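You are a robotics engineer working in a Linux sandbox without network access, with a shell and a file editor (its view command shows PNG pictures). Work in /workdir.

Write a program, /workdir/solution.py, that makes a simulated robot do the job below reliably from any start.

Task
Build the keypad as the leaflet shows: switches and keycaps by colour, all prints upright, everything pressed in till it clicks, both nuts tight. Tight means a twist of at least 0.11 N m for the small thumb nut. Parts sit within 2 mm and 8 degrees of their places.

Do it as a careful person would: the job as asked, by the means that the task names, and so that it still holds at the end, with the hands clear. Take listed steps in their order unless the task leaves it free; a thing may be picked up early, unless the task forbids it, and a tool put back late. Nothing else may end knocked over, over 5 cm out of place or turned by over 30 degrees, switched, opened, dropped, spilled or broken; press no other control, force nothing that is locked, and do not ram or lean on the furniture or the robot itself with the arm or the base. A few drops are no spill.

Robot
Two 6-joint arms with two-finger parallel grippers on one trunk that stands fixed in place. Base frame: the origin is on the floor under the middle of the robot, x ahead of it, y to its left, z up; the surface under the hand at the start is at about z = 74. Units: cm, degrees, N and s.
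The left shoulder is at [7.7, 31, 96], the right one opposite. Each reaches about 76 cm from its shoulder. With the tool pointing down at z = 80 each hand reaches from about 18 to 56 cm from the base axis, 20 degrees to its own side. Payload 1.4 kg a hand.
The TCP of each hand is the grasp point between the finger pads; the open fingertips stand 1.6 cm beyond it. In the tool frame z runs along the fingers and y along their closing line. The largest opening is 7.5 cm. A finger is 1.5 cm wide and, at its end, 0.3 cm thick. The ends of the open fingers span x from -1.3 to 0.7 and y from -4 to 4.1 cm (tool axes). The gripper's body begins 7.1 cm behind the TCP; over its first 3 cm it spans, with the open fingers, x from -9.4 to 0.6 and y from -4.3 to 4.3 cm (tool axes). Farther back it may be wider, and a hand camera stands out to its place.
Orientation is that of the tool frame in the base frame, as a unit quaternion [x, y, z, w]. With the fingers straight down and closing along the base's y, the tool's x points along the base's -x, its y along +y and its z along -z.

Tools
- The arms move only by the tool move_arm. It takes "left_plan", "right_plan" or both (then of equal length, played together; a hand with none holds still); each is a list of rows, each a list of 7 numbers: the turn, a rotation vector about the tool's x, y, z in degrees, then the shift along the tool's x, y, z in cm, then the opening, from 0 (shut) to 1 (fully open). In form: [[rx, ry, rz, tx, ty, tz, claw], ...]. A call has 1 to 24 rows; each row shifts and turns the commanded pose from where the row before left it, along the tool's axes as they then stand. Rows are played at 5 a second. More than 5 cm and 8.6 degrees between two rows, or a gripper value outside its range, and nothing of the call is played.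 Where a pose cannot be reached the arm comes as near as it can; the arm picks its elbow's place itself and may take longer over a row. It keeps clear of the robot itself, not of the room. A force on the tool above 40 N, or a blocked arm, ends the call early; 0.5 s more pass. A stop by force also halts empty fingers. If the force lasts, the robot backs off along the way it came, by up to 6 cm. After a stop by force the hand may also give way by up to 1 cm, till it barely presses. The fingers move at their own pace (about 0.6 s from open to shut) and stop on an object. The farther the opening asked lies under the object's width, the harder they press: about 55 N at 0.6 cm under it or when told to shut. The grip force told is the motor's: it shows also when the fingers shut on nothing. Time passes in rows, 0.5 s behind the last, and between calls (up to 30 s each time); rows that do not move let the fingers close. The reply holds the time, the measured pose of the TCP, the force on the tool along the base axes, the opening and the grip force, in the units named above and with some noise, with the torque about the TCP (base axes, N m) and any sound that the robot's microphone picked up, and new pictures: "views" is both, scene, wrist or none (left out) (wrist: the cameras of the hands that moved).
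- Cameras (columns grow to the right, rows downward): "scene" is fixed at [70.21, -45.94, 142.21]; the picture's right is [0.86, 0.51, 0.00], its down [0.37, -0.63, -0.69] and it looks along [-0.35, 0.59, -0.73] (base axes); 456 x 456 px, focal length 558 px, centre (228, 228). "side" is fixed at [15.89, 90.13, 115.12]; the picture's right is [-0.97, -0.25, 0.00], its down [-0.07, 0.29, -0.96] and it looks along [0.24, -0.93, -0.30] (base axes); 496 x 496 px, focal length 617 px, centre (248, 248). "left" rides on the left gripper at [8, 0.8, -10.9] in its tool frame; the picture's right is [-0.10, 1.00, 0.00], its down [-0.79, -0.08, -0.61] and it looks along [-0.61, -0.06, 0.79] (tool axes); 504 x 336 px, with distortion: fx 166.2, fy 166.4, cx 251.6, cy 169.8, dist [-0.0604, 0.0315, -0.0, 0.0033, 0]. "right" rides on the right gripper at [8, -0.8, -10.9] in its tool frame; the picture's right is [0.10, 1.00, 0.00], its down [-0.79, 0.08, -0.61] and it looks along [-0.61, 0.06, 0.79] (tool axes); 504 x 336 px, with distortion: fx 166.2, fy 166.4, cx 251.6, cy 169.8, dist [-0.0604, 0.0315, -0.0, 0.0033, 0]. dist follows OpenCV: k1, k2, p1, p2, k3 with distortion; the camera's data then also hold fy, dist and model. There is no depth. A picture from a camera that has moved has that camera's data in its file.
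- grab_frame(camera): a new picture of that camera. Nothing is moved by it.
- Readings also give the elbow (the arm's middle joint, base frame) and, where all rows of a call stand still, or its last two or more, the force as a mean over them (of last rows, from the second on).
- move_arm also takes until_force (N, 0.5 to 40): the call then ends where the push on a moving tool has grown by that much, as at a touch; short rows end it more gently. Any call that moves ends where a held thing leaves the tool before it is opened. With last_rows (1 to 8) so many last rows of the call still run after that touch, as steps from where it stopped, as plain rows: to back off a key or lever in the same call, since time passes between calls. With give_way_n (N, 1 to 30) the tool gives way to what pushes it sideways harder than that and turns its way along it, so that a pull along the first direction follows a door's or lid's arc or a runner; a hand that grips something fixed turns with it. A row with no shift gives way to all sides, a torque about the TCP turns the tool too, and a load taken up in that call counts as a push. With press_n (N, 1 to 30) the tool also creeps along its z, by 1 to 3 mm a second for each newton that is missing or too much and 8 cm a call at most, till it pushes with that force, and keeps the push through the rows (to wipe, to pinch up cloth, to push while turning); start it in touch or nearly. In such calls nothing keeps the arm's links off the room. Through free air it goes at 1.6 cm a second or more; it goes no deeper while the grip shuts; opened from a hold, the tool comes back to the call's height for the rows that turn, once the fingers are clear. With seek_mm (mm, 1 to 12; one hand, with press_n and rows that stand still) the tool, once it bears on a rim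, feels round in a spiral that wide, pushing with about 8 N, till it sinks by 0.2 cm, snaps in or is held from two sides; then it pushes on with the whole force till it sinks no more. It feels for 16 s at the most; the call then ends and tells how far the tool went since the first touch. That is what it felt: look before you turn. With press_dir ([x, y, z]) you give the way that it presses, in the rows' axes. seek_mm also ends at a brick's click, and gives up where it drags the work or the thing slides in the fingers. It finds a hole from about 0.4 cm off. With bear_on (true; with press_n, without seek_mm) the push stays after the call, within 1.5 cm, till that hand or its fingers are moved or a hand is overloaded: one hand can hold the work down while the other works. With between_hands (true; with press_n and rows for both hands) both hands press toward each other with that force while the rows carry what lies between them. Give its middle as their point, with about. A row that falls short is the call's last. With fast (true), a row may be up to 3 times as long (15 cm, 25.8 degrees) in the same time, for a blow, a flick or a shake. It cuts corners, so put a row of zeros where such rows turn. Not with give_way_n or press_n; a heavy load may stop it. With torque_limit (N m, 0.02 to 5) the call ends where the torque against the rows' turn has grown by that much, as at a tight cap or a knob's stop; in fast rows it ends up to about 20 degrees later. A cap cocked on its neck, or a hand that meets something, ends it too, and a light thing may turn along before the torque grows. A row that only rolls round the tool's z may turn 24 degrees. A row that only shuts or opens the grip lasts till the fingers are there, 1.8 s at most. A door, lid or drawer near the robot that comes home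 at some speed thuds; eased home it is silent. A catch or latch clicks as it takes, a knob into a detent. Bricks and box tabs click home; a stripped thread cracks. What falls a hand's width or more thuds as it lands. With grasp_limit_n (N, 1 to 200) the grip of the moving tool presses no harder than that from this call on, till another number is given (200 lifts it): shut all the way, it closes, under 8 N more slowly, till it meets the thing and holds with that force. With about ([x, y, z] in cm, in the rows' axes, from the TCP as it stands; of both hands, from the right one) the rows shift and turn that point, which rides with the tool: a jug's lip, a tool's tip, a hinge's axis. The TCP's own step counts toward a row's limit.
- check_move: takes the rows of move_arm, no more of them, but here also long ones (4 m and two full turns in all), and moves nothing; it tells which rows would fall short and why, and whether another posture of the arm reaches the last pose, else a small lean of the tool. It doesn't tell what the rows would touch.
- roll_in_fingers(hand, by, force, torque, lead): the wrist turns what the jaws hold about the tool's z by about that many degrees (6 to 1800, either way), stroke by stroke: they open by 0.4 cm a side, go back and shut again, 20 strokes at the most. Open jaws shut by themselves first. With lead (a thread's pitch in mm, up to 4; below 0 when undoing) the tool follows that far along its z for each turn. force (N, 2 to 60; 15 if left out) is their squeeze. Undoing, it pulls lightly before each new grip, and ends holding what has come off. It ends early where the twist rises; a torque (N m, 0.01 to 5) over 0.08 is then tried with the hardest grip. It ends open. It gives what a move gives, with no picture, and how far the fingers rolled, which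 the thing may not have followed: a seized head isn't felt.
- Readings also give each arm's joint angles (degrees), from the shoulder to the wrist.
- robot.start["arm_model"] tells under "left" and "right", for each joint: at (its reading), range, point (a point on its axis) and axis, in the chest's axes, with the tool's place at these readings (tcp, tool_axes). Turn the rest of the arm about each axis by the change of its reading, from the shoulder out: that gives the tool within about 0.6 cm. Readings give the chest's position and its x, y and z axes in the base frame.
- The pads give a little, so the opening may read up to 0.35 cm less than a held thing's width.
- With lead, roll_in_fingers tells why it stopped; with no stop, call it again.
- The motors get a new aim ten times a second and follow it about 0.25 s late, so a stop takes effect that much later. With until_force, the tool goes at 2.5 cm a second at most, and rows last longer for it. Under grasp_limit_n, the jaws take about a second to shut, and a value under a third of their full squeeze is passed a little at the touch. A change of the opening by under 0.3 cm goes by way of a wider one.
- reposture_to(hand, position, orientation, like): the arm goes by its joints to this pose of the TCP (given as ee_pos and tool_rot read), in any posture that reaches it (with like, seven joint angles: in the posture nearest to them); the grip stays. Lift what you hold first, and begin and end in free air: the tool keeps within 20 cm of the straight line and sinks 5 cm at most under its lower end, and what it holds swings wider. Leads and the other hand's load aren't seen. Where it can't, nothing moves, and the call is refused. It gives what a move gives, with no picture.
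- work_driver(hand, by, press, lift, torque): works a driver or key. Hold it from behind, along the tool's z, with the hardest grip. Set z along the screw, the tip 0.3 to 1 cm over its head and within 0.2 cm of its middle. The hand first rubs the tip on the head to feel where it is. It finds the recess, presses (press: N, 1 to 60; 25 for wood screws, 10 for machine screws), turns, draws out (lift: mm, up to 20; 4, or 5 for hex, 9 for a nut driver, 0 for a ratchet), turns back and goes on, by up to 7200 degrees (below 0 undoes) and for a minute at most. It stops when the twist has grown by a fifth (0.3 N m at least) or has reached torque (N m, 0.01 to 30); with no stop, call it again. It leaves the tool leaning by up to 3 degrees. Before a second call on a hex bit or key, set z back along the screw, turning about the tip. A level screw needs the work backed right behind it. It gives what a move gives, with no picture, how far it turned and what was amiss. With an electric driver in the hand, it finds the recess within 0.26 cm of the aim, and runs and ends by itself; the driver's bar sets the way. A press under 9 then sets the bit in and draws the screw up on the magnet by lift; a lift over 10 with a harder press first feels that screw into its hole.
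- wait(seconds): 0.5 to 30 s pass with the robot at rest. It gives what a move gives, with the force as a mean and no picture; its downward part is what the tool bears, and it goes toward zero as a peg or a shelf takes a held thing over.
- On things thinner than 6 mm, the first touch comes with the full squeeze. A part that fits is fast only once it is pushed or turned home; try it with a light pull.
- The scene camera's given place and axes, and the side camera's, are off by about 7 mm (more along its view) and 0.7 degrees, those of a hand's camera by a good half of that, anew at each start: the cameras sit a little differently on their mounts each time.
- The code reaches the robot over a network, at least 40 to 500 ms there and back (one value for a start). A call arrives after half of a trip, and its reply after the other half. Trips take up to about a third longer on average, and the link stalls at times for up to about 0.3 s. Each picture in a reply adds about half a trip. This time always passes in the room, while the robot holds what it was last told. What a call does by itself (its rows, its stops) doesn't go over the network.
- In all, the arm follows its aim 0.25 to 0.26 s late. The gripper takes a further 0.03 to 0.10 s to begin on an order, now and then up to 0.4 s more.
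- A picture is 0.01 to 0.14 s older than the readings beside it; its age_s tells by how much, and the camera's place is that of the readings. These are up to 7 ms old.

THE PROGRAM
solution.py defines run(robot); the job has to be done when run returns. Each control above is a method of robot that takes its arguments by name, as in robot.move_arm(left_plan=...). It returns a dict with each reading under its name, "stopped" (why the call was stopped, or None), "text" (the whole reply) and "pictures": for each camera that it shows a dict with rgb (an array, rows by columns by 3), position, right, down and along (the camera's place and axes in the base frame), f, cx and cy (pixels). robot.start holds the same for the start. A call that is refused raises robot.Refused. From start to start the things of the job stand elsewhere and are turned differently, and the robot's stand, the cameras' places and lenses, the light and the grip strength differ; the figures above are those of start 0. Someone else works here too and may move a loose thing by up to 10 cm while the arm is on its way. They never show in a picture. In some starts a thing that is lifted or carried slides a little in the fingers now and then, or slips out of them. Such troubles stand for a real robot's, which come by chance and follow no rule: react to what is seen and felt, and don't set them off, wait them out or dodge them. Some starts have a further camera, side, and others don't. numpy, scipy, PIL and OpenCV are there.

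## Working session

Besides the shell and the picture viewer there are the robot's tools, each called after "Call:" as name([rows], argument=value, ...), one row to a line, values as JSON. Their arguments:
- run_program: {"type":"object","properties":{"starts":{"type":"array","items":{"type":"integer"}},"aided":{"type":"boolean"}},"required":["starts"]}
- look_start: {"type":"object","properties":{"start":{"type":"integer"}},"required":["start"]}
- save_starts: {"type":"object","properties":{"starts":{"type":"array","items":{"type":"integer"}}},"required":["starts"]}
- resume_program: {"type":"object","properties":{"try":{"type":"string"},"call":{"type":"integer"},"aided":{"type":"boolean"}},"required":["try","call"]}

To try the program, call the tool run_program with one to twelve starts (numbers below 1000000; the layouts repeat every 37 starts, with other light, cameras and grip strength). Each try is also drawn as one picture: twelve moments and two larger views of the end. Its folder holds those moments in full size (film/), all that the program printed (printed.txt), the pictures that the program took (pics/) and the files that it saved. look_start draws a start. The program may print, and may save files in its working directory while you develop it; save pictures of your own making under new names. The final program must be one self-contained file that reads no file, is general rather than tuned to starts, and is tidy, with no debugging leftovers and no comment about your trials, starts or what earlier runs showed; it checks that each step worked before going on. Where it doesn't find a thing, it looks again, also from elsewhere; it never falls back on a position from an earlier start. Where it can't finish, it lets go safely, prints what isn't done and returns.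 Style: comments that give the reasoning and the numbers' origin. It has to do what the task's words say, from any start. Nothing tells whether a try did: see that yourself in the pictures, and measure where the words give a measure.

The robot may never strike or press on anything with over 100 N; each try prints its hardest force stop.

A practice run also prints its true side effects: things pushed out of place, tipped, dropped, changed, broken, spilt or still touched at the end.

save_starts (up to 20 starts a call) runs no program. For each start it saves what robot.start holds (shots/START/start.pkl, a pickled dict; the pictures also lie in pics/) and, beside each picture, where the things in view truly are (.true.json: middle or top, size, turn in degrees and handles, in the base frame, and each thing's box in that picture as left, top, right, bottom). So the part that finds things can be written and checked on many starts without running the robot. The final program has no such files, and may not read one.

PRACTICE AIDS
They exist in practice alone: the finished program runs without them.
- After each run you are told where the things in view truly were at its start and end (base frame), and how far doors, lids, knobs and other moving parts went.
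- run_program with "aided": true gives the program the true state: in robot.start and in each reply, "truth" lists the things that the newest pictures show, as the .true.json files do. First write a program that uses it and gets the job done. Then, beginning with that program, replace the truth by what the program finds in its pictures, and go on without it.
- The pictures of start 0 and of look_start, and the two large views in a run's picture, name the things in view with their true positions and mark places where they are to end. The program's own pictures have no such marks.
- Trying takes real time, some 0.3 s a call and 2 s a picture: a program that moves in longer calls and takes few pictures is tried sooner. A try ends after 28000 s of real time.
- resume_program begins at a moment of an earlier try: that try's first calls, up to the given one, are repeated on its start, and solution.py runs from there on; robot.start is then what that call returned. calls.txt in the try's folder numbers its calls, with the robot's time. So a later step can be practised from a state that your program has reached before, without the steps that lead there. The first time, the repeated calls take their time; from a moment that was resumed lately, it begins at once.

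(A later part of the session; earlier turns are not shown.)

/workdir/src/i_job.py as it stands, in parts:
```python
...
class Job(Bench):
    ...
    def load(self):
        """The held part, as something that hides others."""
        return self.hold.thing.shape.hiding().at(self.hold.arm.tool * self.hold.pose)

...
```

```bash
cd /workdir; python tools/taps.py 025 | cut -c1-130 | grep -E "display|controller|switc" 
```

```text
 14 controller  r lean   1 cam  -90 n  6 dz0 -0.03 dz -0.03 in [-0.04 -0.08] pad [0.08 0.05] [-0.00 -0.50 -0.10]
 17 controller  l lean   0 cam  -89 n  9 dz0 -0.04 dz -0.04 in [-0.03  0.13] pad [-0.13  0.02] [ 0.20 -0.80 -0.10]
 19 controller  l lean  -8 cam   -0 n  2 dz0 -0.05 dz -0.05 in [0.04 0.03] pad [ 0.04 -0.03] [ 0.90  0.40 -0.10]
 22 controller  l lean   0 cam  180 n  6 dz0 0.08 dz 0.07 in [0.17 0.07] pad [-0.17  0.07] [-0.40 -0.10 -0.10]
 22 controller  l lean  17 cam    0 n  2 dz0 0.12 dz 0.12 in [0.05 0.16] pad [ 0.06 -0.16] [0.10 0.30 0.30]
 22 controller  l lean  16 cam -180 n  5 dz0 0.03 dz 0.05 in [0.10 0.02] pad [-0.10  0.02] [-0.30 -0.20 -0.10]
 24 controller  r lean  -0 cam  -90 n 12 dz0 0.04 dz 0.03 in [ 0.06 -0.16] pad [ 0.16 -0.06] [-0.10 -0.20 -0.00]
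 24 controller  r lean  -0 cam   -0 n  7 dz0 0.05 dz 0.06 in [ 0.19 -0.05] pad [0.19 0.04] [ 0.10 -0.10  0.30]
 24 controller  r lean   1 cam  -90 n  8 dz0 -0.06 dz -0.03 in [ 0.05 -0.19] pad [ 0.19 -0.05] [-0.20 -0.20 -0.00]
 24 controller  r lean   0 cam  -91 n  6 dz0 0.00 dz 0.04 in [-0.00 -0.20] pad [ 0.20 -0.00] [ 0.10 -0.30 -0.00]
 28 controller  r lean -25 cam    0 n  8 dz0 -0.04 dz -0.06 in [ 0.06 -0.10] pad [0.06 0.10] [ 0.30 -0.20  0.20]
 47 controller  l lean  -7 cam  179 n  4 dz0 -0.08 dz -0.14 in [-0.07 -0.04] pad [ 0.07 -0.04] [-0.90 -0.60 -0.10]
 47 controller  l lean  -8 cam  180 n  4 dz0 -0.05 dz -0.06 in [-0.06 -0.08] pad [ 0.06 -0.08] [-0.80 -0.80 -0.10]
 53 controller  l lean   0 cam  179 n  5 dz0 -0.11 dz -0.14 in [-0.04 -0.02] pad [ 0.04 -0.02] [-0.60 -0.30  0.00]
 53 controller  l lean  -0 cam  180 n 13 dz0 -0.10 dz -0.12 FAIL [-0.30 -0.20  0.20]
 53 controller  l lean  -0 cam  179 n 13 dz0 -0.10 dz -0.13 FAIL [-0.50 -0.60  0.00]
 53 controller  l lean  -1 cam  180 n 13 dz0 -0.13 dz -0.13 FAIL [-0.80 -0.60  0.10]
 53 controller  l lean  -1 cam  179 n 13 dz0 -0.07 dz -0.10 FAIL [-0.50 -0.50 -0.00]
 53 controller  l lean   0 cam  179 n  9 dz0 0.00 dz -0.01 in [0.09 0.03] pad [-0.09  0.03] [-0.40 -0.30 -0.20]
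 71 controller  l lean   0 cam   90 n  2 dz0 -0.09 dz -0.09 in [0.06 0.06] pad [0.06 0.06] [-0.70  0.30  0.40]
 71 controller  r lean  -0 cam  180 n  3 dz0 -0.08 dz -0.11 in [-0.03  0.01] pad [0.03 0.01] [-0.60  0.40  0.20]
 71 controller  l lean   0 cam   89 n  2 dz0 -0.12 dz -0.12 in [-0.00  0.05] pad [ 0.05 -0.01] [-0.40  0.30 -0.20]
 74 controller  l lean   0 cam  179 n 13 dz0 -0.16 dz -0.21 FAIL [-0.50 -0.70 -0.10]
 74 controller  l lean   1 cam -180 n  5 dz0 -0.06 dz -0.07 in [ 0.06 -0.04] pad [-0.06 -0.04] [-0.20 -0.10  0.10]
 74 controller  r lean   8 cam -179 n  2 dz0 -0.18 dz -0.18 in [-0.04 -0.09] pad [ 0.05 -0.09] [-0.40  0.10 -0.20]
 74 controller  r lean   0 cam  -89 n  2 dz0 0.03 dz 0.03 in [ 0.07 -0.06] pad [ 0.07 -0.07] [-0.00 -0.20 -0.00]
 81 controller  l lean  -0 cam  -91 n  6 dz0 0.00 dz -0.03 in [ 0.05 -0.01] pad [ 0.01 -0.05] [-0.10 -0.20  0.10]
 14 display     r lean  -7 cam  -90 n  2 dz0 -0.10 dz -0.10 in [-0.07 -0.08] pad [0.08 0.07] [ 0.10 -0.60 -0.30]
 17 display     l lean   1 cam -180 n  9 dz0 0.05 dz 0.03 in [0.31 0.03] pad [-0.31  0.03] [-0.60 -0.30  0.00]
 19 display     r lean  -7 cam   91 n 13 dz0 -0.17 dz -0.17 FAIL [0.50 0.60 0.10]
 19 display     r lean  -6 cam   91 n 13 dz0 -0.05 dz -0.07 in [0.16 0.19] pad [0.18 0.17] [ 0.50  0.80 -0.00]
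 22 display     l lean   1 cam  -89 n  2 dz0 -0.09 dz -0.09 in [ 0.05 -0.04] pad [ 0.04 -0.05] [ 0.10 -0.40  0.10]
 24 display     r lean   1 cam   -0 n 10 dz0 -0.10 dz -0.12 in [ 0.11 -0.04] pad [0.11 0.04] [ 0.10  0.10 -0.10]
 28 display     l lean   1 cam  -90 n  7 dz0 -0.09 dz -0.09 in [-0.01  0.15] pad [-0.15  0.01] [ 0.10 -0.40  0.00]
 47 display     l lean   1 cam -179 n  8 dz0 -0.02 dz -0.04 in [0.17 0.04] pad [-0.17  0.04] [-1.30 -0.40 -0.00]
 53 display     l lean  -7 cam  -89 n  2 dz0 -0.15 dz -0.15 in [-0.03 -0.05] pad [0.05 0.04] [ 0.40 -0.50 -0.10]
 71 display     r lean   1 cam   90 n 12 dz0 -0.19 dz -0.19 in [-0.02 -0.01] pad [-0.01 -0.02] [-0.10  1.00 -0.20]
 71 display     r lean   0 cam -180 n  2 dz0 -0.02 dz -0.02 in [ 0.05 -0.02] pad [-0.05 -0.02] [-0.80  0.40  0.00]
 74 display     r lean  -7 cam  -91 n  3 dz0 0.07 dz 0.05 in [ 0.17 -0.02] pad [ 0.02 -0.17] [-0.20 -0.20 -0.10]
 81 display     l lean -15 cam   -0 n  4 dz0 -0.02 dz -0.02 in [ 0.11 -0.05] pad [0.11 0.05] [0.10 0.10 0.00]
 14 blue switch l lean   0 cam  -90 n  7 dz0 -0.20 dz -0.20 in [-0.11  0.13] pad [-0.13  0.11] [ 0.30 -0.60 -0.10]
 14 green switc r lean  -0 cam   -1 n  2 dz0 -0.13 dz -0.13 in [-0.03 -0.02] pad [-0.03  0.02] [ 0.60 -0.30  0.20]
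 17 blue switch l lean  -0 cam -180 n  5 dz0 -0.07 dz -0.08 in [ 0.14 -0.01] pad [-0.14 -0.01] [-0.30 -0.10 -0.10]
 17 green switc l lean   0 cam  180 n  2 dz0 -0.13 dz -0.13 in [-0.01 -0.03] pad [ 0.01 -0.03] [-0.10  0.10 -0.00]
 19 blue switch r lean  -8 cam  180 n 11 dz0 -0.34 dz -0.32 in [-0.40  0.11] pad [0.40 0.11] [-0.40  0.10  0.10]
 19 green switc r lean -16 cam -179 n  9 dz0 -0.20 dz -0.15 in [-0.20  0.14] pad [0.20 0.14] [-0.60  0.10  0.10]
 22 blue switch l lean  -0 cam  180 n  2 dz0 -0.18 dz -0.18 in [-0.00 -0.01] pad [ 0.00 -0.01] [-0.50  0.30 -0.00]
 22 green switc l lean   0 cam -180 n  2 dz0 -0.11 dz -0.11 in [ 0.03 -0.03] pad [-0.03 -0.03] [-0.00  0.10 -0.00]
 24 blue switch l lean   0 cam -180 n 10 dz0 -0.18 dz -0.16 in [0.08 0.08] pad [-0.08  0.08] [-0.30 -0.30  0.00]
 24 green switc l lean  -9 cam -177 n 13 dz0 -0.28 dz -0.30 FAIL [0.20 0.10 0.10]
 24 green switc l lean  -8 cam -176 n 13 dz0 -0.12 dz -0.13 FAIL [-0.00 -0.10 -0.10]
 24 green switc l lean  -8 cam -176 n 13 dz0 -0.15 dz -0.11 FAIL [-0.50 -0.70 -0.20]
 24 green switc l lean  -8 cam -176 n 13 dz0 -0.03 dz -0.03 FAIL [0.50 0.30 0.00]
 24 green switc l lean  -8 cam -176 n 13 dz0 -0.12 dz -0.12 FAIL [ 0.20  0.10 -0.10]
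 24 green switc l lean  -0 cam -180 n  2 dz0 0.01 dz 0.01 in [ 0.04 -0.01] pad [-0.04 -0.00] [0.00 0.10 0.10]
 28 blue switch l lean  -0 cam  180 n  4 dz0 -0.09 dz -0.08 in [ 0.12 -0.05] pad [-0.12 -0.05] [-0.20  0.10 -0.20]
 28 green switc l lean  -0 cam  180 n  3 dz0 -0.01 dz -0.00 in [ 0.02 -0.08] pad [-0.02 -0.07] [ 0.00  0.10 -0.20]
 47 blue switch l lean -16 cam -180 n  6 dz0 -0.13 dz -0.12 in [ 0.04 -0.02] pad [-0.04 -0.02] [-1.20 -0.20  0.00]
 47 green switc l lean   0 cam  180 n  5 dz0 -0.12 dz -0.10 in [0.19 0.05] pad [-0.19  0.05] [-1.00 -0.40 -0.10]
 53 blue switch l lean  -0 cam  180 n  3 dz0 -0.27 dz -0.27 in [-0.05 -0.06] pad [ 0.05 -0.06] [-0.10 -0.20 -0.00]
 53 green switc l lean  -0 cam -179 n  5 dz0 -0.19 dz -0.18 in [ 0.02 -0.01] pad [-0.02 -0.01] [-0.40 -0.10 -0.20]
 71 blue switch l lean -16 cam    0 n  2 dz0 -0.20 dz -0.20 in [-0.04  0.13] pad [-0.04 -0.13] [0.40 0.00 0.30]
 71 green switc r lean  -0 cam -180 n 11 dz0 -0.10 dz -0.11 in [-0.16  0.02] pad [0.16 0.02] [-0.80  0.00 -0.00]
 74 blue switch l lean  -0 cam  180 n  3 dz0 -0.21 dz -0.22 in [-0.04 -0.04] pad [ 0.04 -0.04] [-0.50 -0.30 -0.10]
 74 green switc l lean   0 cam -180 n  4 dz0 -0.15 dz -0.19 in [0.04 0.02] pad [-0.04  0.02] [-0.30 -0.20 -0.30]
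 81 blue switch l lean -16 cam   -0 n  4 dz0 -0.11 dz -0.11 in [0.04 0.07] pad [ 0.04 -0.07] [-0.10 -0.00  0.10]
 81 green switc l lean -16 cam   -1 n  8 dz0 -0.12 dz -0.16 in [ 0.05 -0.18] pad [0.05 0.18] [-0.00  0.20 -0.10]
```

```bash
cd /workdir; cat tools/errs.py; python tools/errs.py 025 | cut -c1-150 | grep -E "^ ?(31|19 nut|81 nut|24 green|53 contr|24 board|14 nut)" | head -70; grep -v "tap aim" runs/025_start31/log.txt | cut -c1-170 | sed -n 1,50p
```

```text
"""estimate error of held part relative to the pad, at the last look before taps"""
from replay import *
def rows(run):
  for d in sorted(glob.glob(f'/workdir/runs/{run}_start*')):
    D,arms=load(d.split('/')[-1]); prev=None; seen=0
    for i,S in enumerate(D['shots']):
        if not S['hold']: seen=0; continue
        tool=Pose(*S['pose'])*Pose(*S['mount']).inv(); kind,col=S['hold'][:2]; P=tool*Pose(*S['hold'][2:])
        pad=[Pose(p,R) for k,c,p,R,*_ in S['things'] if k=='base']; T=S['truth']; B=[t for t in T if t['name']=='keypad base']
        if not pad or not B or kind in LONG_PARTS: continue
        rel=pad[0].inv()*P
        if abs(rel.p[1])>2.5 or abs(rel.p[0])>8.5 or rel.p[2]>5.6: continue
        Bp=standing(*B[0]['centre'][:2],B[0]['yaw']); C=[t for t in T if kind_of(t['name'])==kind and t['foot_top_z'][0]>76.6 and norm(Bp.inv()(t['centre'])[:2]-rel.p[:2])<1.2]
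        if not C: continue
        t=max(C,key=lambda t:t['foot_top_z'][0]); h=SHAPES[kind].corners()[:,2].max(); true=Bp.inv()(t['centre']); est=rel([0,0,h/2])
        Rt=pad[0].R.T@tool.R; y=Rt[:,1]*[1,1,0]; y=unit(y); x=np.cross(y,[0,0,-1.]); A=np.c_[x,y,[0,0,1]]
        seen+=1
        yield dict(run=d.split('/')[-1],i=i,n=S['n'],kind=kind,col=col,e=(true-est)@A,ep=true-est,lean=-np.degrees(np.arcsin(Rt[:,2]@x)),tilt=t['tilt'],etilt=rel.tilt,k=seen,hold=S['hold'][2],yaw=B[0]['yaw'],at=rel.p,h=t['foot_top_z'][1]-t['foot_top_z'][0])
if __name__=='__main__':
    R=[r for run in sys.argv[1:] for r in rows(run)]; pickle.dump(R,open('/tmp/errs.pkl','wb'))
    for kind in ('nut','display','controller','switch','cap','knob'):
        Q=[r for r in R if r['kind']==kind and r['k']==1]; E=np.array([r['e'] for r in Q])
        print(kind,len(Q),'median',np.median(E,0),'sd',E.std(0),'tilt',np.percentile([r['tilt'] for r in Q],[50,90]),'h',np.median([r['h'] for r in Q]),SHAPES[kind].corners()[:,2].max())
        if kind in('knob','cap'): print('   ',' '.join(f"{r['run'][9:]}:L{r['lean']:.0f}:{r['e'][0]:.2f},{r['e'][1]:.2f},{r['e'][2]:.2f},t{r['tilt']}" for r in Q))
mount left 1.00
mount right 1.00
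  adopt plate [39.02 -10.22 75.26 yaw -158.8 tilt 1.1]
  adopt board [23.64 15.66 75.20 yaw 124.6 tilt 0.5]
  adopt base [42.30 9.35 74.04 yaw -90.7 tilt 0.5]
  adopt nut [56.28 -3.18 74.00 yaw -0.0 tilt 0.0] 0.78
  adopt nut [61.32 23.39 74.00 yaw -0.0 tilt 0.0] 0.52
  missing [('cap', 'orange')]
PART board [24.01 15.46 75.27 yaw 124.8 tilt 0.5] votes [0.] [n 33 t 63 real 105 cpu 10]
  plan board cost 7.41 left 180 0 (-4, 0, 0) direct
  lowered 0 [-0.12 -0.11  0.1 ] [ 0.14  0.1  -0.03]
  grip 5.49  off [0.   0.16 0.04] F [ 0.4 -0.6  2.7]
  in hand  0.85 0.85 135 [ 0.63 -0.03  0.33] [0.05 0.02 0.02]
  pad [42.59 9.57 74.04 yaw -90.3 tilt 0.3] (0.77, 43) slip [-0.14 -0.08  0.04] [-0.   -0.04  0.01] [n 45 t 95 real 156 cpu 13]
  in hand  0.90 0.90 142 [0.44 0.58 0.02] [ 0.01 -0.01 -0.06]
   ref aim [-0.35  0.  ] at [-0.32 -0.13 -0.14] F 2.60 
  pad [42.59 9.76 74.04 yaw -90.3 tilt 0.3] (0.73, 43) slip [-0.02 -0.05  0.18] [0.06 0.05 0.03] [n 67 t 129 real 217 cpu 14]
  in hand  0.87 0.87 137 [-0.08  0.69 -0.01] [ 0.01  0.   -0.06]
   ref aim [-0.35  0.  ] at [-0.33 -0.16 -0.12] F 2.90 
  pad [42.58 9.64 74.04 yaw -90.3 tilt 0.3] (0.68, 48) slip [ 0.02 -0.03  0.22] [0.03 0.07 0.07] [n 89 t 163 real 273 cpu 14]
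  in hand  0.90 0.90 142 [-0.51 -0.03  0.06] [-0.01  0.01  0.03]
   ref aim [-0.35  0.  ] at [-0.49 -0.07 -0.09] F 4.30 
  pad [42.57 9.67 74.04 yaw -90.2 tilt 0.3] (0.77, 48) slip [-0.01 -0.02  0.18] [0.03 0.03 0.01] [n 111 t 198 real 332 cpu 14]
  in hand  0.85 0.85 134 [0.15 0.02 0.11] [ 0.   -0.01 -0.02]
   ref aim [-0.35  0.  ] at [-0.38  0.03 -0.13] F 4.60 
  pad [42.57 9.94 74.04 yaw -90.2 tilt 0.3] (0.81, 42) slip [ 0.03 -0.07  0.08] [0.04 0.03 0.03] [n 133 t 232 real 389 cpu 14]
  in hand  0.85 0.85 133 [ 0.01  0.73 -0.12] [ 0.   -0.01 -0.09]
   ref aim [-0.35  0.  ] at [-0.38 -0.13 -0.07] F 2.60 
  TROUBLE the board finds no hole [n 153 t 263 real 441 cpu 15]
  set down [43.01 9.88 75.85 yaw -179.9 tilt 0.7] [n 158 t 271 real 454 cpu 15]
PART board [43.01 9.88 75.71 yaw -179.9 tilt 0.0] votes [0.] [n 161 t 275 real 460 cpu 15]
  plan board cost 6.59 left 180 0 (-4, 0, 0) direct
  lowered 0 [-0.3  -0.15 -0.14] [ 0.05 -0.09  0.01]
  grip 5.49  off [-0.05 -0.09 -0.  ] F [-1.4  1.   0.5]
  in hand  0.85 0.85 134 [0.37 0.05 0.13] [ 0.11  0.01 -0.14]
  pad [42.59 9.82 74.05 yaw -90.1 tilt 0.2] (0.7, 45) slip [-0.09 -0.01 -0.03] [-0.01 -0.12 -0.01] [n 172 t 293 real 491 cpu 18]
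  in hand  0.94 0.94 148 [0.52 0.19 0.  ] [-0.   -0.    0.02]
   ref aim [-0.35  0.  ] at [-0.53  0.08 -0.18] F 2.90 
  pad [42.58 9.57 74.05 yaw -90.2 tilt 0.2] (0.75, 56) slip [-0.02  0.05  0.14] [0.02 0.01 0.02] [n 194 t 327 real 549 cpu 18]
  in hand  0.92 0.92 146 [0.06 0.16 0.08] [ 0.01  0.   -0.03]
   ref aim [-0.35  0.  ] at [-0.37 -0.11 -0.18] F 3.70 
  pad [42.58 9.63 74.05 yaw -90.2 tilt 0.2] (0.79, 49) slip [ 0.   -0.    0.13] [0.04 0.03 0.02] [n 216 t 361 real 606 cpu 19]
  in hand  0.94 0.94 148 [0.06 0.02 0.05] [-0.  0. -0.]
   ref aim [-0.35  0.  ] at [-0.21 -0.07 -0.17] F 3.70 
  pad [42.58 9.74 74.05 yaw -90.2 tilt 0.2] (0.69, 44) slip [ 0.04 -0.01  0.06] [0.02 0.02 0.01] [n 238 t 396 real 663 cpu 19]
  in hand  0.92 0.92 146 [-0.15 -0.09 -0.  ] [-0.  0.  0.]
   ref aim [-0.35  0.  ] at [-0.41 -0.05 -0.16] F 2.90 
  pad [42.58 9.86 74.05 yaw -90.3 tilt 0.2] (0.8, 45) slip [-0.01 -0.03  0.07] [0.   0.   0.03] [n 260 t 430 real 721 cpu 19]
  in hand  0.89 0.89 141 [0.07 0.05 0.07] [ 0.   -0.   -0.02]
   ref aim [-0.35  0.  ] at [-0.41 -0.14 -0.13] F 2.90 
```

```bash
cd /workdir/tools; cat show.py | head -30; python - <<'E'
import pickle
D=pickle.load(open('/workdir/runs/025_start31/dev.pkl','rb'))['shots']
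for s in D[14:22]:
    print(s['n'],[(t['name'][:12],t['centre'],t['yaw']) for t in s['truth'][:2]],[ (k,p.round(2)) for k,c,p,*_ in s['things'] if k=='base'])
E
python show.py 025_start31 45 67
```

```text
"""python show.py RUN n n n ... : shots with the map drawn in -> /tmp/show.png"""
from replay import *
D,arms=load(sys.argv[1]); ims=[]
if len(sys.argv)==2: print([(s['n'],s['arm'][0],s['hold'] and s['hold'][0]) for s in D['shots']]); sys.exit()
crop=eval(os.environ.get('CROP','(92,0,412,240)')); sc=int(os.environ.get('SC',2))
for n in map(int,sys.argv[2:]):
    S=min(D['shots'],key=lambda s:abs(s['n']-n)); a,sh=restore(S,arms)
    items=[(t.shape,t.pose,(0,255,255)) for t in things_of(S)] if os.environ.get('MAP','1')=='1' else []
    if S['hold'] and os.environ.get('HOLD','1')=='1': items.append((SHAPES[S['hold'][0]],sh.pose*a.mount.inv()*Pose(*S['hold'][2:])))
    im=np.ascontiguousarray(draw(sh,items,sc,crop)); cv2.putText(im,str(S['n']),(5,20),0,0.7,(0,0,255),2); ims.append(im)
k=int(os.environ.get('COLS',2)); ims+=[ims[0]*0]*(-len(ims)%k)
cv2.imwrite('/tmp/show.png',np.vstack([np.hstack(ims[i:i+k]) for i in range(0,len(ims),k)]))
38 [('keypad base', [42.4, 10.2, 75.7], -90.0), ('keypad circu', [23.8, 16.1, 76.2], 126.0)] [('base', array([42.59,  9.2 , 74.04]))]
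43 [('keypad base', [42.4, 10.2, 75.7], -90.0), ('keypad circu', [23.4, 16.3, 78.3], 125.0)] [('base', array([42.6 ,  9.19, 74.04]))]
45 [('keypad base', [42.4, 10.2, 75.7], -90.0), ('keypad circu', [35.3, 9.9, 81.3], -90.0)] [('base', array([42.59,  9.57, 74.04]))]
67 [('keypad base', [42.4, 10.2, 75.7], -90.0), ('keypad circu', [35.3, 10.7, 81.3], -89.0)] [('base', array([42.59,  9.76, 74.04]))]
89 [('keypad base', [42.4, 10.2, 75.7], -90.0), ('keypad circu', [35.0, 10.8, 81.2], -90.0)] [('base', array([42.58,  9.64, 74.04]))]
111 [('keypad base', [42.4, 10.2, 75.7], -90.0), ('keypad circu', [35.2, 10.6, 81.3], -90.0)] [('base', array([42.57,  9.67, 74.04]))]
133 [('keypad base', [42.4, 10.2, 75.7], -90.0), ('keypad circu', [35.2, 10.6, 81.3], -90.0)] [('base', array([42.57,  9.94, 74.04]))]
165 [('keypad base', [42.4, 10.2, 75.7], -90.0), ('keypad circu', [43.0, 11.0, 76.8], -179.0)] [('base', array([42.58,  9.48, 74.05]))]
```

View /tmp/show.png

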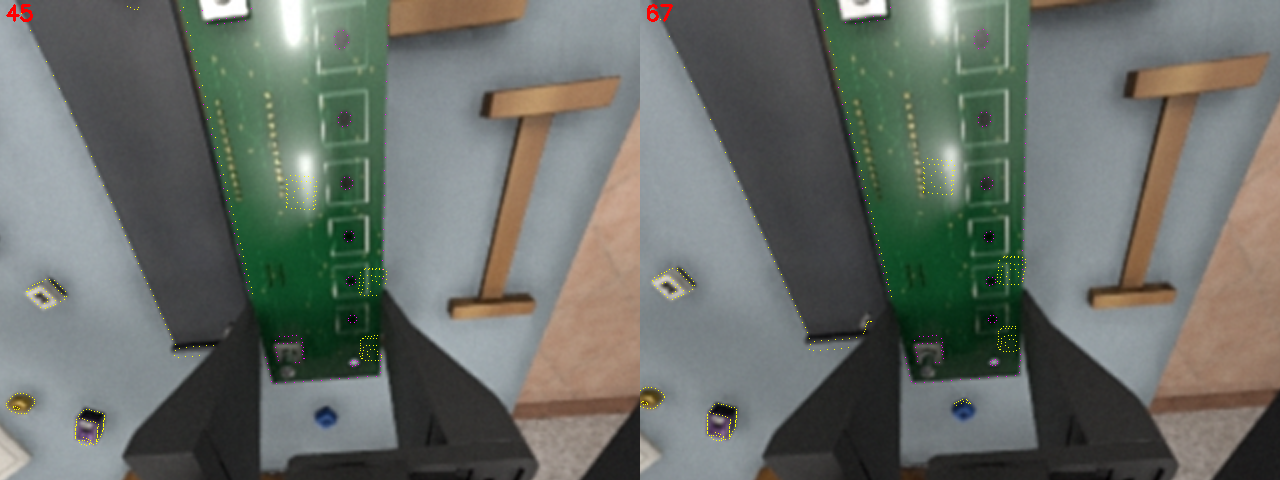

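```bash
cd /workdir; awk '/PART green cap/{c++} c>=2&&c<=5' runs/025_start22/log.txt | cut -c1-150 | awk '/tap aim|press short/{if(++k>4 && !/heard/)next} !/tap aim|press short/{k=0} {print}' | head -90; cd tools; python - <<'E'
import pickle
D=pickle.load(open('/workdir/runs/025_start22/dev.pkl','rb'))['shots']
for s in D:
  if 600<s['n']<830: print(s['n'],[(t['name'][:9],t['centre'],t['yaw'],t['tilt']) for t in s['truth'] if 'green' in t['name']])
E
```

```text
PART green cap [33.98 16.19 77.30 yaw -90.0 tilt 0.1] votes [-0.3 -0.  -0.  -0. ] [n 619 t 1196 real 2320 cpu 84]
  plan green cap cost 2.53 left 270 0 (0, 0, 0) ('via', '[42.40 14.20 74.00 yaw 0.0 tilt 0.0]', 'left', 0, 0, 0)
  identify green cap -> green switch 0.47 votes [-0.3  0.  -0.  -0. ]
  lowered 0 [ 0.13 -0.23  0.18] [ 0.06 -0.03 -0.06]
  grip 1.68  off [-0.02  0.07  0.06] F [ 0.  -0.5  1.4]
  in hand  0.38 0.38 5 [-0.02  0.02  0.05] [-0.41  0.   -0.  ]
  TROUBLE the green cap has slipped [n 630 t 1210 real 2343 cpu 86]
  set down [42.63 13.95 75.05 yaw -0.3 tilt 0.7] [n 634 t 1218 real 2357 cpu 86]
PART green cap [42.63 13.95 74.00 yaw -0.3 tilt 0.0] votes [ 0.  -0.  -0.  -0.3] [n 637 t 1222 real 2363 cpu 86]
  plan green cap cost 0.00 left 0 0 (0, 0, 0) direct
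  identify green cap -> green cap 0.53 votes [0.26 0.39 0.55 0.07]
  TROUBLE the print of the green cap points another way [n 641 t 1228 real 2371 cpu 87]
PART green cap [42.73 14.60 74.00 yaw -5.5 tilt 0.0] votes [0.26 0.39 0.55 0.07] [n 642 t 1230 real 2372 cpu 87]
  plan green cap cost 1.04 left 180 0 (0, 0, 0) direct
  identify green cap -> green cap 0.61 votes [0.44 0.65 1.01 0.35]
  lowered 0 [ 0.02 -0.06 -0.13] [ 0.03  0.   -0.03]
  grip 1.72  off [-0.03  0.01  0.03] F [-0.9 -0.1  0.1]
  in hand  0.67 0.67 10 [-0.01 -0.01  0.07] [ 0.05 -0.   -0.  ]
  pad [35.66 13.21 74.04 yaw -90.0 tilt 0.1] (0.92, 189) slip [ 0.09  0.22 -0.05] [ 0.07 -0.07  0.05] [n 655 t 1251 real 2406 cpu 88]
  in hand  0.40 0.40 6 [-0.15  0.    0.41] [-0.06 -0.01 -0.  ]
   ref aim [0. 0.] at [-0.07 -0.09 -0.4 ] F 1.40 
   press short 0.07 F [-0.7  0.1  3.9] 
   tap aim [0.03 0.03] at [-0.01 -0.17 -0.17] F 2.70 
   press short -0.14 F [ 0.1 -1.3  2.1] 
   tap aim [0.03 0.03] at [-0.13  0.2  -0.39] F 2.00 
  pad [35.61 13.17 74.04 yaw -89.7 tilt 0.1] (0.91, 194) slip [0.1  0.03 0.15] [0.08 0.   0.02] [n 689 t 1311 real 2582 cpu 89]
  in hand  0.53 0.53 8 [-0.1  -0.    0.47] [-0.01  0.01 -0.  ]
  pad [35.62 13.21 74.04 yaw -90.1 tilt 0.1] (0.88, 181) slip [ 0.06  0.06 -0.11] [ 0.04 -0.08  0.04] [n 691 t 1315 real 2593 cpu 89]
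  in hand  0.67 0.67 10 [-0.13 -0.    0.8 ] [-0.06  0.03 -0.  ]
   ref aim [0.13 0.15] at [-0.12  0.22 -0.4 ] F 0.80 
   press short -0.04 F [-0.4 -1.   4.6] 
   tap aim [0.13 0.15] at [ 0.15 -0.02 -0.41] F 2.60 
   press short -0.07 F [ 0.4 -0.2  3.7] 
   tap aim [0.13 0.17] at [ 0.25 -0.03 -0.43] F 3.90 
  pad [35.57 13.20 74.04 yaw -89.9 tilt 0.1] (0.9, 190) slip [0.06 0.01 0.07] [ 0.03  0.   -0.  ] [n 725 t 1375 real 2788 cpu 89]
  in hand  0.47 0.47 7 [-0.1  -0.    0.44] [-0.03  0.01 -0.  ]
  pad [35.60 13.21 74.04 yaw -90.1 tilt 0.1] (0.9, 183) slip [ 0.    0.06 -0.13] [ 0.03 -0.02  0.05] [n 727 t 1380 real 2798 cpu 89]
  in hand  0.71 0.71 10 [-0.18 -0.01  0.91] [-0.07  0.02  0.  ]
   ref aim [ 0.15 -0.23] at [-0.07 -0.12 -0.48] F 3.80 
   press short 0.20 F [ 0.  -2.4  7.4] 
   tap aim [ 0.15 -0.23] at [ 0.13 -0.29 -0.11] F 5.60 
   press short 0.23 F [-1.2 -1.   6.2] 
   tap aim [-0.23 -0.17] at [-0.02 -0.28 -0.16] F 4.50 
  pad [35.54 13.19 74.04 yaw -89.9 tilt 0.1] (0.87, 184) slip [ 0.03 -0.04  0.06] [0.02 0.02 0.02] [n 761 t 1440 real 3029 cpu 90]
  in hand  0.60 0.60 9 [-0.05 -0.    0.34] [-0.03  0.02  0.  ]
  pad [35.58 13.21 74.04 yaw -90.1 tilt 0.1] (0.95, 192) slip [ 0.04  0.03 -0.09] [ 0.02 -0.06  0.04] [n 763 t 1444 real 3039 cpu 90]
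  in hand WIDE 0.53 0.71 15 [  0.18 -16.74  -0.73] [ 0.62 -0.07  0.14]
   ref aim [0.08 0.3 ] at [ 0.44 -0.15  0.15] F 3.80 
   tap aim [0.08 0.3 ] at [ 0.19  0.33 -0.05] F 3.60 
   press short 0.12 F [ 0.2 -1.7  5.3] 
   tap aim [-0.23 -0.17] at [-0.46  0.02 -0.34] F 3.20 
   press short 0.01 F [ 0.9 -0.6  6.1] 
  pad [35.53 13.20 74.04 yaw -89.9 tilt 0.1] (0.91, 191) slip [ 0.09 -0.11  0.08] [0.02 0.05 0.01] [n 796 t 1502 real 3226 cpu 90]
  in hand  0.67 0.67 10 [ 0.02 -0.01  0.11] [0.01 0.02 0.  ]
  pad [35.59 13.19 74.04 yaw -90.2 tilt 0.1] (0.89, 181) slip [ 0.01  0.03 -0.1 ] [-0.   -0.04  0.04] [n 798 t 1507 real 3236 cpu 91]
  in hand  0.67 0.67 10 [-0.11  0.    0.55] [-0.06  0.01  0.  ]
   ref aim [0.45 0.03] at [ 0.83 -0.08  0.35] F 9.30 heard: snap
  IN green cap left residual [ 0.11 -0.85 -0.62] [0.08 0.84 0.63] [n 802 t 1513 real 3250 cpu 91]
  lowered 0 [0.14 0.17 0.08] [ 0.04 -0.01 -0.05]
   poke 7 [ 0.87 -0.63  0.82] F [-0.5  0.6  1.4] 
   poke 13 [ 1.11 -0.94  1.  ] F [ 1. -1.  4.] 
   poke 20 [ 1.13 -0.99  1.09] F [ 1.  -3.3 10.8] 
  TRUTH [] base [35.8 12.7] -90
  TROUBLE the green cap does not click [n 815 t 1532 real 3288 cpu 91]
PART green cap [34.11 16.07 77.30 yaw -90.1 tilt 0.1] votes [-0.3 -0.  -0.  -0. ] [n 815 t 1532 real 3288 cpu 91]
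  plan green cap cost 2.53 left 270 0 (0, 0, 0) ('via', '[42.40 14.20 74.00 yaw 0.0 tilt 0.0]', 'left', 0, 0, 0)
  identify green cap -> display 0.61 votes [-0.3  0.  -0.  -0. ]
  NOT THERE green cap [33.81 15.52 77.30 yaw -92.2 tilt 0.1] {'base': (0.85, 161)}
  TROUBLE the green cap is not where it was [n 821 t 1542 real 3300 cpu 93]
  search cap green [33.81 15.52 77.3 ] 0
  search cap green [43.22 14.87 82.36] 0
  search cap green [22.76 22.75 75.13] 0
  search cap green [25.18 -0.7  74.99] 0
  adopt green cap [29.83 5.30 74.00 yaw 43.0 tilt 0.0] 0.42
  identify green cap -> green cap 0.36 votes [0.1  0.08 0.06 0.1 ]
619 [('green key', [34.3, 15.6, 76.7], -90.0, 0), ('green key', [34.3, 15.6, 77.7], -90.0, 0)]
625 [('green key', [34.3, 15.6, 76.7], -90.0, 0), ('green key', [34.3, 15.6, 77.7], -90.0, 0)]
630 [('green key', [34.0, 15.8, 78.6], -95.0, 1), ('green key', [34.1, 15.8, 79.5], -95.0, 1)]
641 [('green key', [42.7, 13.9, 74.8], -91.0, 0), ('green key', [42.7, 13.9, 75.7], -91.0, 0)]
646 [('green key', [42.7, 13.9, 74.8], -91.0, 0), ('green key', [42.7, 13.9, 75.7], -91.0, 0)]
653 [('green key', [42.3, 13.9, 76.4], -95.0, 1), ('green key', [42.3, 13.9, 77.3], -95.0, 1)]
655 [('green key', [34.6, 15.0, 79.8], -2.0, 1), ('green key', [34.5, 15.0, 80.8], -2.0, 1)]
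689 [('green key', [28.6, 15.7, 80.7], -1.0, 1), ('green key', [28.6, 15.7, 81.6], -1.0, 1)]
691 [('green key', [34.5, 15.2, 79.5], -1.0, 1), ('green key', [34.5, 15.2, 80.4], -1.0, 1)]
725 [('green key', [28.6, 16.0, 80.2], -1.0, 1), ('green key', [28.6, 16.0, 81.2], -1.0, 1)]
727 [('green key', [34.6, 15.6, 79.2], 0.0, 2), ('green key', [34.6, 15.6, 80.2], -1.0, 2)]
761 [('green key', [28.6, 15.9, 80.1], -1.0, 2), ('green key', [28.5, 15.9, 81.1], -1.0, 2)]
763 [('green key', [34.7, 15.5, 78.8], 0.0, 2), ('green key', [34.7, 15.5, 79.8], 0.0, 2)]
796 [('green key', [28.7, 15.9, 80.1], 0.0, 2), ('green key', [28.6, 15.9, 81.1], 0.0, 2)]
798 [('green key', [34.5, 15.6, 79.1], 0.0, 2), ('green key', [34.5, 15.6, 80.0], 0.0, 2)]
815 [('green key', [30.5, 4.9, 74.8], 32.0, 81), ('green key', [29.7, 4.4, 75.0], 32.0, 81)]
821 [('green key', [30.5, 4.9, 74.8], 32.0, 81), ('green key', [29.7, 4.4, 75.0], 32.0, 81)]
824 [('green key', [30.5, 4.9, 74.8], 32.0, 81), ('green key', [29.7, 4.4, 75.0], 32.0, 81)]
827 [('green key', [30.5, 4.9, 74.8], 32.0, 81), ('green key', [29.7, 4.4, 75.0], 32.0, 81)]
```

```bash
cd /workdir; grep -h "^SCREW" runs/025_start*/log.txt | cut -c1-80; awk '/^SCREW/{c++} c==1' runs/025_start14/log.txt | head -12 | cut -c1-200; grep -B3 -A6 "GAVE UP nut" runs/025_start81/log.txt runs/025_start22/log.txt | cut -c1-230; grep -h -B6 -A1 "on its way" runs/025_start{22,28}/log.txt | cut -c1-260
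```

```text
SCREW left 0 232 [n 143 t 216 real 390 cpu 21]
SCREW right 0 232 [n 287 t 493 real 1072 cpu 32]
SCREW left 0 240 [n 119 t 231 real 375 cpu 24]
SCREW left 0 240 [n 243 t 516 real 1056 cpu 32]
SCREW right 0 240 [n 146 t 224 real 381 cpu 37]
SCREW left 16 208 [n 394 t 654 real 1473 cpu 52]
SCREW left 0 240 [n 193 t 382 real 597 cpu 56]
SCREW right 0 240 [n 303 t 648 real 1260 cpu 64]
SCREW left 0 232 [n 196 t 308 real 526 cpu 39]
SCREW right 0 240 [n 301 t 525 real 1126 cpu 45]
SCREW left 0 240 [n 170 t 267 real 467 cpu 31]
SCREW left 0 240 [n 278 t 489 real 1059 cpu 37]
SCREW left 0 240 [n 167 t 274 real 470 cpu 29]
SCREW right 8 232 [n 290 t 537 real 1139 cpu 37]
SCREW left 0 240 [n 176 t 293 real 479 cpu 43]
SCREW right 0 240 [n 293 t 542 real 1138 cpu 49]
SCREW right 8 224 [n 142 t 223 real 391 cpu 30]
SCREW left 0 232 [n 237 t 421 real 969 cpu 35]
SCREW left 0 232 [n 133 t 221 real 385 cpu 22]
SCREW right 0 240 [n 263 t 480 real 997 cpu 33]
SCREW left 32 136 [n 169 t 288 real 481 cpu 31]
SCREW left 0 240 [n 341 t 570 real 1142 cpu 42]
SCREW left 0 232 [n 143 t 216 real 390 cpu 21]
  lowered 0 [-0.42 -0.33 -0.11] [ 0.08 -0.13 -0.01]
   turned 224 w 1.50 [-0.   -0.03  0.11] -0.50 T [0.01, 0.02, 0.0]  [n 151 t 234 real 424 cpu 21]
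   back [ 0.01 -0.01  0.33] offset [0. 0. 0.]
   turned 448 w 1.46 [0.17 0.08 0.31] -0.17 T [-0.05, 0.01, 0.03]  [n 157 t 249 real 478 cpu 21]
   back [0.21 0.01 0.32] offset [ 0.01 -0.01  0.2 ]
   turned 672 w 1.43 [-0.04 -0.08  0.26] -0.39 T [0.06, 0.04, 0.07]  [n 163 t 264 real 527 cpu 21]
   back [ 0.09 -0.08  0.18] offset [ 0.14 -0.    0.39]
   turned 896 w 1.43 [ 0.06 -0.03  0.25] -0.63 T [-0.07, 0.0, 0.02]  [n 168 t 277 real 562 cpu 21]
   back [-0.08 -0.06  0.01] offset [ 0.19 -0.05  0.5 ]
   turned 1120 w 1.43 [ 0.06 -0.06  0.02] -0.38 T [0.06, 0.02, 0.03]  [n 173 t 291 real 604 cpu 21]
   back [-0.02 -0.   -0.06] offset [ 0.14 -0.09  0.51]
runs/025_start81/log.txt-  lowered 2 [-0.22 -0.47  0.05] [ 0.17 -0.07  0.31]
runs/025_start81/log.txt-  lowered 3 [-0.38 -0.81  0.21] [ 0.47 -0.09  0.27]
runs/025_start81/log.txt-  lowered 4 [-0.26 -0.58 -0.14] [ 0.17 -0.2   0.42]
runs/025_start81/log.txt:GAVE UP nut brass the fingers do not come to their place
runs/025_start81/log.txt-  search nut brass [61.21 25.24 74.  ] 0
runs/025_start81/log.txt-  adopt nut [60.96 8.69 74.00 yaw 0.0 tilt 0.0] 0.54
runs/025_start81/log.txt-  NOT THERE nut [60.96 8.69 74.00 yaw 0.0 tilt 0.0] {'base': (0.93, 279)}
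runs/025_start81/log.txt-  adopt nut [50.90 -7.15 74.00 yaw -0.0 tilt 0.0] 0.91
runs/025_start81/log.txt-PART nut [50.90 -7.15 74.00 yaw -0.0 tilt 0.0] votes [0.] [n 194 t 323 real 533 cpu 32]
runs/025_start81/log.txt-  plan nut cost 2.93 right 90 24 (0, 0, 0) direct
--
runs/025_start81/log.txt-   back [-0.54  0.08  0.2 ] offset [0. 0. 0.]
runs/025_start81/log.txt-   turned 464 w 1.40 [-0.04 -0.77  0.21] -1.40 T [-0.14, -0.01, 0.1]  [n 354 t 606 real 1249 cpu 42]
runs/025_start81/log.txt-   back [-2.69 -0.84 -0.56] offset [-0.32  0.05  0.12]
runs/025_start81/log.txt:GAVE UP nut brass the nut is not on its stud
runs/025_start81/log.txt-PART display [46.00 -14.60 73.98 yaw -1.9 tilt 0.1] votes [0.06 5.29] [n 358 t 614 real 1278 cpu 42]
runs/025_start81/log.txt-  plan display cost 4.37 right 180 0 (0, 0, 0) ('via', '[34.40 7.80 74.00 yaw 180.0 tilt 0.0]', 'left', 180, 16, 0)
runs/025_start81/log.txt-  identify display -> display 1.14 votes [0.06 6.09]
runs/025_start81/log.txt-  lowered 0 [ 0.06 -0.52 -0.34] [0.22 0.15 0.11]
runs/025_start81/log.txt-  lowered 1 [ 0.19 -0.29  0.23] [ 0.13  0.08 -0.02]
runs/025_start81/log.txt-  grip 1.79  off [-0.14  0.09  0.02] F [ 0.3  0.6 -0.6]
--
runs/025_start22/log.txt-   back [ 0.12 -0.78  0.11] offset [ 0.08 -0.48  0.13]
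runs/025_start22/log.txt-   turned 696 w 1.42 [0.1  0.25 0.32] -1.35 T [-0.05, -0.06, 0.01]  [n 323 t 704 real 1414 cpu 65]
runs/025_start22/log.txt-   back [ 0.31 -2.55 -0.06] offset [ 0.15 -0.6   0.19]
runs/025_start22/log.txt:GAVE UP nut brass the nut is not on its stud
runs/025_start22/log.txt-  identify display -> display 1.15 votes [4.27 0.01]
runs/025_start22/log.txt-PART display [49.74 11.76 73.95 yaw 140.5 tilt 0.1] votes [4.27 0.01] [n 330 t 722 real 1446 cpu 65]
runs/025_start22/log.txt-  plan display cost 0.34 left 90 0 (0, 0, 0) direct
runs/025_start22/log.txt-  identify display -> display 1.14 votes [4.95 0.01]
runs/025_start22/log.txt-  lowered 0 [-0.18 -0.35  0.33] [ 0.2  -0.12  0.12]
runs/025_start22/log.txt-  lowered 1 [0.28 0.25 0.07] [-0.29  0.1  -0.09]
  TROUBLE the jaws did not close on the board as they should [n 60 t 139 real 210 cpu 31]
PART board [19.43 24.40 74.84 yaw 104.1 tilt 17.5] votes [0.] [n 64 t 146 real 219 cpu 31]
  plan board cost 21.55 left 240 -32 (-6.0, 1.5, 0) ('via', '[35.80 13.56 75.72 yaw 1.1 tilt 0.1]', 'left', 0, 0, 4)
  lowered 0 [-0.14  0.27  0.19] [ 0.03  0.02 -0.03]
  grip 0.56  off [-0.01  0.01  0.04] F [0.2 0.3 0.4]
  !! 76 ['stopped in row 13 (left hand): the held thing left the tool; the commanded pose is now the measured one']
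  TROUBLE the left arm was stopped on its way [n 76 t 172 real 258 cpu 41]
  search board green [28.23 17.54 83.53] 0
--
  plan nut cost 0.23 left 270 0 (0, 0, 0) direct
  identify nut -> nut 1.03 votes [0.]
  lowered 0 [-0.12  0.   -0.17] [-0.06 -0.01 -0.04]
  grip 1.45  off [-0.02 -0.06  0.04] F [0.3 0.1 0.8]
  in hand  0.84 0.84 16 [ 0.01 -0.06 -0.  ] [-0.01  0.01  0.  ]
  !! 269 ['stopped in row 9 (left hand): the held thing left the tool; the commanded pose is now the measured one']
  TROUBLE the left arm was stopped on its way [n 269 t 592 real 1172 cpu 60]
  search nut brass [43.22 14.87 82.36] 0
--
PART board [25.07 2.12 75.17 yaw -117.1 tilt 4.4] votes [0.] [n 33 t 61 real 102 cpu 11]
  plan board cost 3.36 left 0 0 (-4, 0, 0) direct
  lowered 0 [-0.    0.04 -0.17] [ 0.11 -0.1  -0.01]
  grip 5.49  off [-0.04  0.13  0.01] F [0.1 0.2 3.3]
  in hand  0.81 0.81 87 [-0.13  0.35 -0.63] [-0.03  0.04 -0.01]
  !! 46 ['stopped in row 11 (left hand): the held thing left the tool; the commanded pose is now the measured one']
  TROUBLE the left arm was stopped on its way [n 46 t 91 real 147 cpu 14]
  search board green [34.04  8.   81.57] 0
```

```bash
cd /workdir; for s in 22 81; do awk '/^SCREW/{c++} c==2' runs/025_start$s/log.txt | head -9 | cut -c1-200; done; grep -h "   back" runs/025_start*/log.txt | python -c "
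import sys,re,numpy as np
A=np.array([[float(x) for x in re.findall(r'-?\d+\.\d*',l)] for l in sys.stdin]); print(len(A),np.percentile(np.hypot(A[:,0],A[:,1]),[50,75,90,95,98]),np.percentile(A[:,2],[2,10,50,90,98]))"; grep -h "   turned" runs/025_start*/log.txt | python -c "
import sys,re,numpy as np
A=np.array([[float(x) for x in re.findall(r'-?\d+\.\d*',l)][:5] for l in sys.stdin]); print(len(A),np.percentile(np.hypot(A[:,1],A[:,2]),[50,75,90,95,98]),np.percentile(A[:,3],[2,10,50,90,98]),np.percentile(A[:,0],[2,10,50,90,98]))"; cat src/a_geom.py | sed -n 1,106p | grep -A12 "def between"; grep -n -A14 "^FINGER" src/*.py | cut -c1-170
```

```text
SCREW right 0 240 [n 303 t 648 real 1260 cpu 64]
  lowered 0 [-0.01  0.04  0.12] [0.04 0.06 0.12]
  lowered 1 [-0.43  0.31 -0.12] [-0.13 -0.14  0.09]
   turned 232 w 1.42 [ 0.11 -0.1   0.31] -0.94 T [-0.12, -0.02, 0.01]  [n 313 t 671 real 1300 cpu 65]
   back [ 0.14 -0.8   0.21] offset [0. 0. 0.]
   turned 464 w 1.42 [-0.01  0.21  0.31] -1.10 T [-0.07, -0.05, 0.01]  [n 318 t 688 real 1355 cpu 65]
   back [ 0.12 -0.78  0.11] offset [ 0.08 -0.48  0.13]
   turned 696 w 1.42 [0.1  0.25 0.32] -1.35 T [-0.05, -0.06, 0.01]  [n 323 t 704 real 1414 cpu 65]
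   back [ 0.31 -2.55 -0.06] offset [ 0.15 -0.6   0.19]
SCREW left 0 240 [n 341 t 570 real 1142 cpu 42]
  lowered 0 [0.03 0.03 0.12] [ 0.02  0.04 -0.01]
   turned 232 w 1.43 [0.14 0.13 0.13] -0.45 T [-0.06, 0.02, 0.02]  [n 349 t 591 real 1186 cpu 42]
   back [-0.54  0.08  0.2 ] offset [0. 0. 0.]
   turned 464 w 1.40 [-0.04 -0.77  0.21] -1.40 T [-0.14, -0.01, 0.1]  [n 354 t 606 real 1249 cpu 42]
   back [-2.69 -0.84 -0.56] offset [-0.32  0.05  0.12]
GAVE UP nut brass the nut is not on its stud
PART display [46.00 -14.60 73.98 yaw -1.9 tilt 0.1] votes [0.06 5.29] [n 358 t 614 real 1278 cpu 42]
  plan display cost 4.37 right 180 0 (0, 0, 0) ('via', '[34.40 7.80 74.00 yaw 180.0 tilt 0.0]', 'left', 180, 16, 0)
179 [0.09899495 0.16881527 0.22595123 0.34380373 0.79928835] [-0.152  -0.04    0.05    0.302   0.3744]
179 [0.13       0.23653467 0.36342334 0.45333317 0.57257171] [-0.08  0.    0.15  0.37  0.48] [1.38 1.4  1.43 1.47 1.52]
def between(a, b, pace):
    """Poses on the straight way from a to b, at most `pace` cm apart, without a itself."""
    step = b.minus(a)
    n = max(1, int(np.ceil(norm(step[3:]) / pace)))
    return [a.nudged(step * (k + 1) / n) for k in range(n)]


def standing(x, y, yaw=0.0, z=TABLE):
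    return Pose([x, y, z], about_z(yaw))
src/d_shot.py:7:FINGER = np.array([(0.70, 2.09, -4.30), (0.70, 1.13, -2.01), (0.68, 0.74, -1.03), (0.68, 0.49, 0.45),
src/d_shot.py-8-                   (0.70, 0.26, 1.60), (0.70, 0.01, 1.60), (-0.41, 0.0, 1.60), (-1.88, 0.03, 0.04),
src/d_shot.py-9-                   (-3.94, 0.18, -2.25)])
src/d_shot.py:10:FINGER_ROOT = np.array([(-4.5, 0.0, -4.0), (0.7, 0.0, -6.5), (0.7, 2.6, -6.5), (0.7, 2.3, -4.6)])
src/d_shot.py-11-PALM = np.array([(0.7, -4.6, -4.8), (0.7, 4.6, -4.8), (0.7, 4.9, -8.0), (0.0, 4.0, -13.5),
src/d_shot.py-12-                 (0.0, -4.0, -13.5), (0.7, -4.9, -8.0)])
src/d_shot.py-13-TIP = 1.6               # the fingertips stand so far beyond the TCP, from the task
src/d_shot.py-14-
src/d_shot.py-15-
src/d_shot.py-16-def finger(outline, opening, side):
src/d_shot.py-17-    return (outline + [0, opening / 2, 0]) * [1, side, 1]
src/d_shot.py-18-
src/d_shot.py-19-
src/d_shot.py-20-def sample(image, pixels):
src/d_shot.py-21-    """Interpolated image values at an array of pixel places with two axes before the last."""
src/d_shot.py-22-    pixels = pixels.astype(np.float32)
src/d_shot.py-23-    return cv2.remap(image, pixels[..., 0], pixels[..., 1], cv2.INTER_CUBIC, borderMode=cv2.BORDER_REPLICATE)
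src/d_shot.py-24-
```

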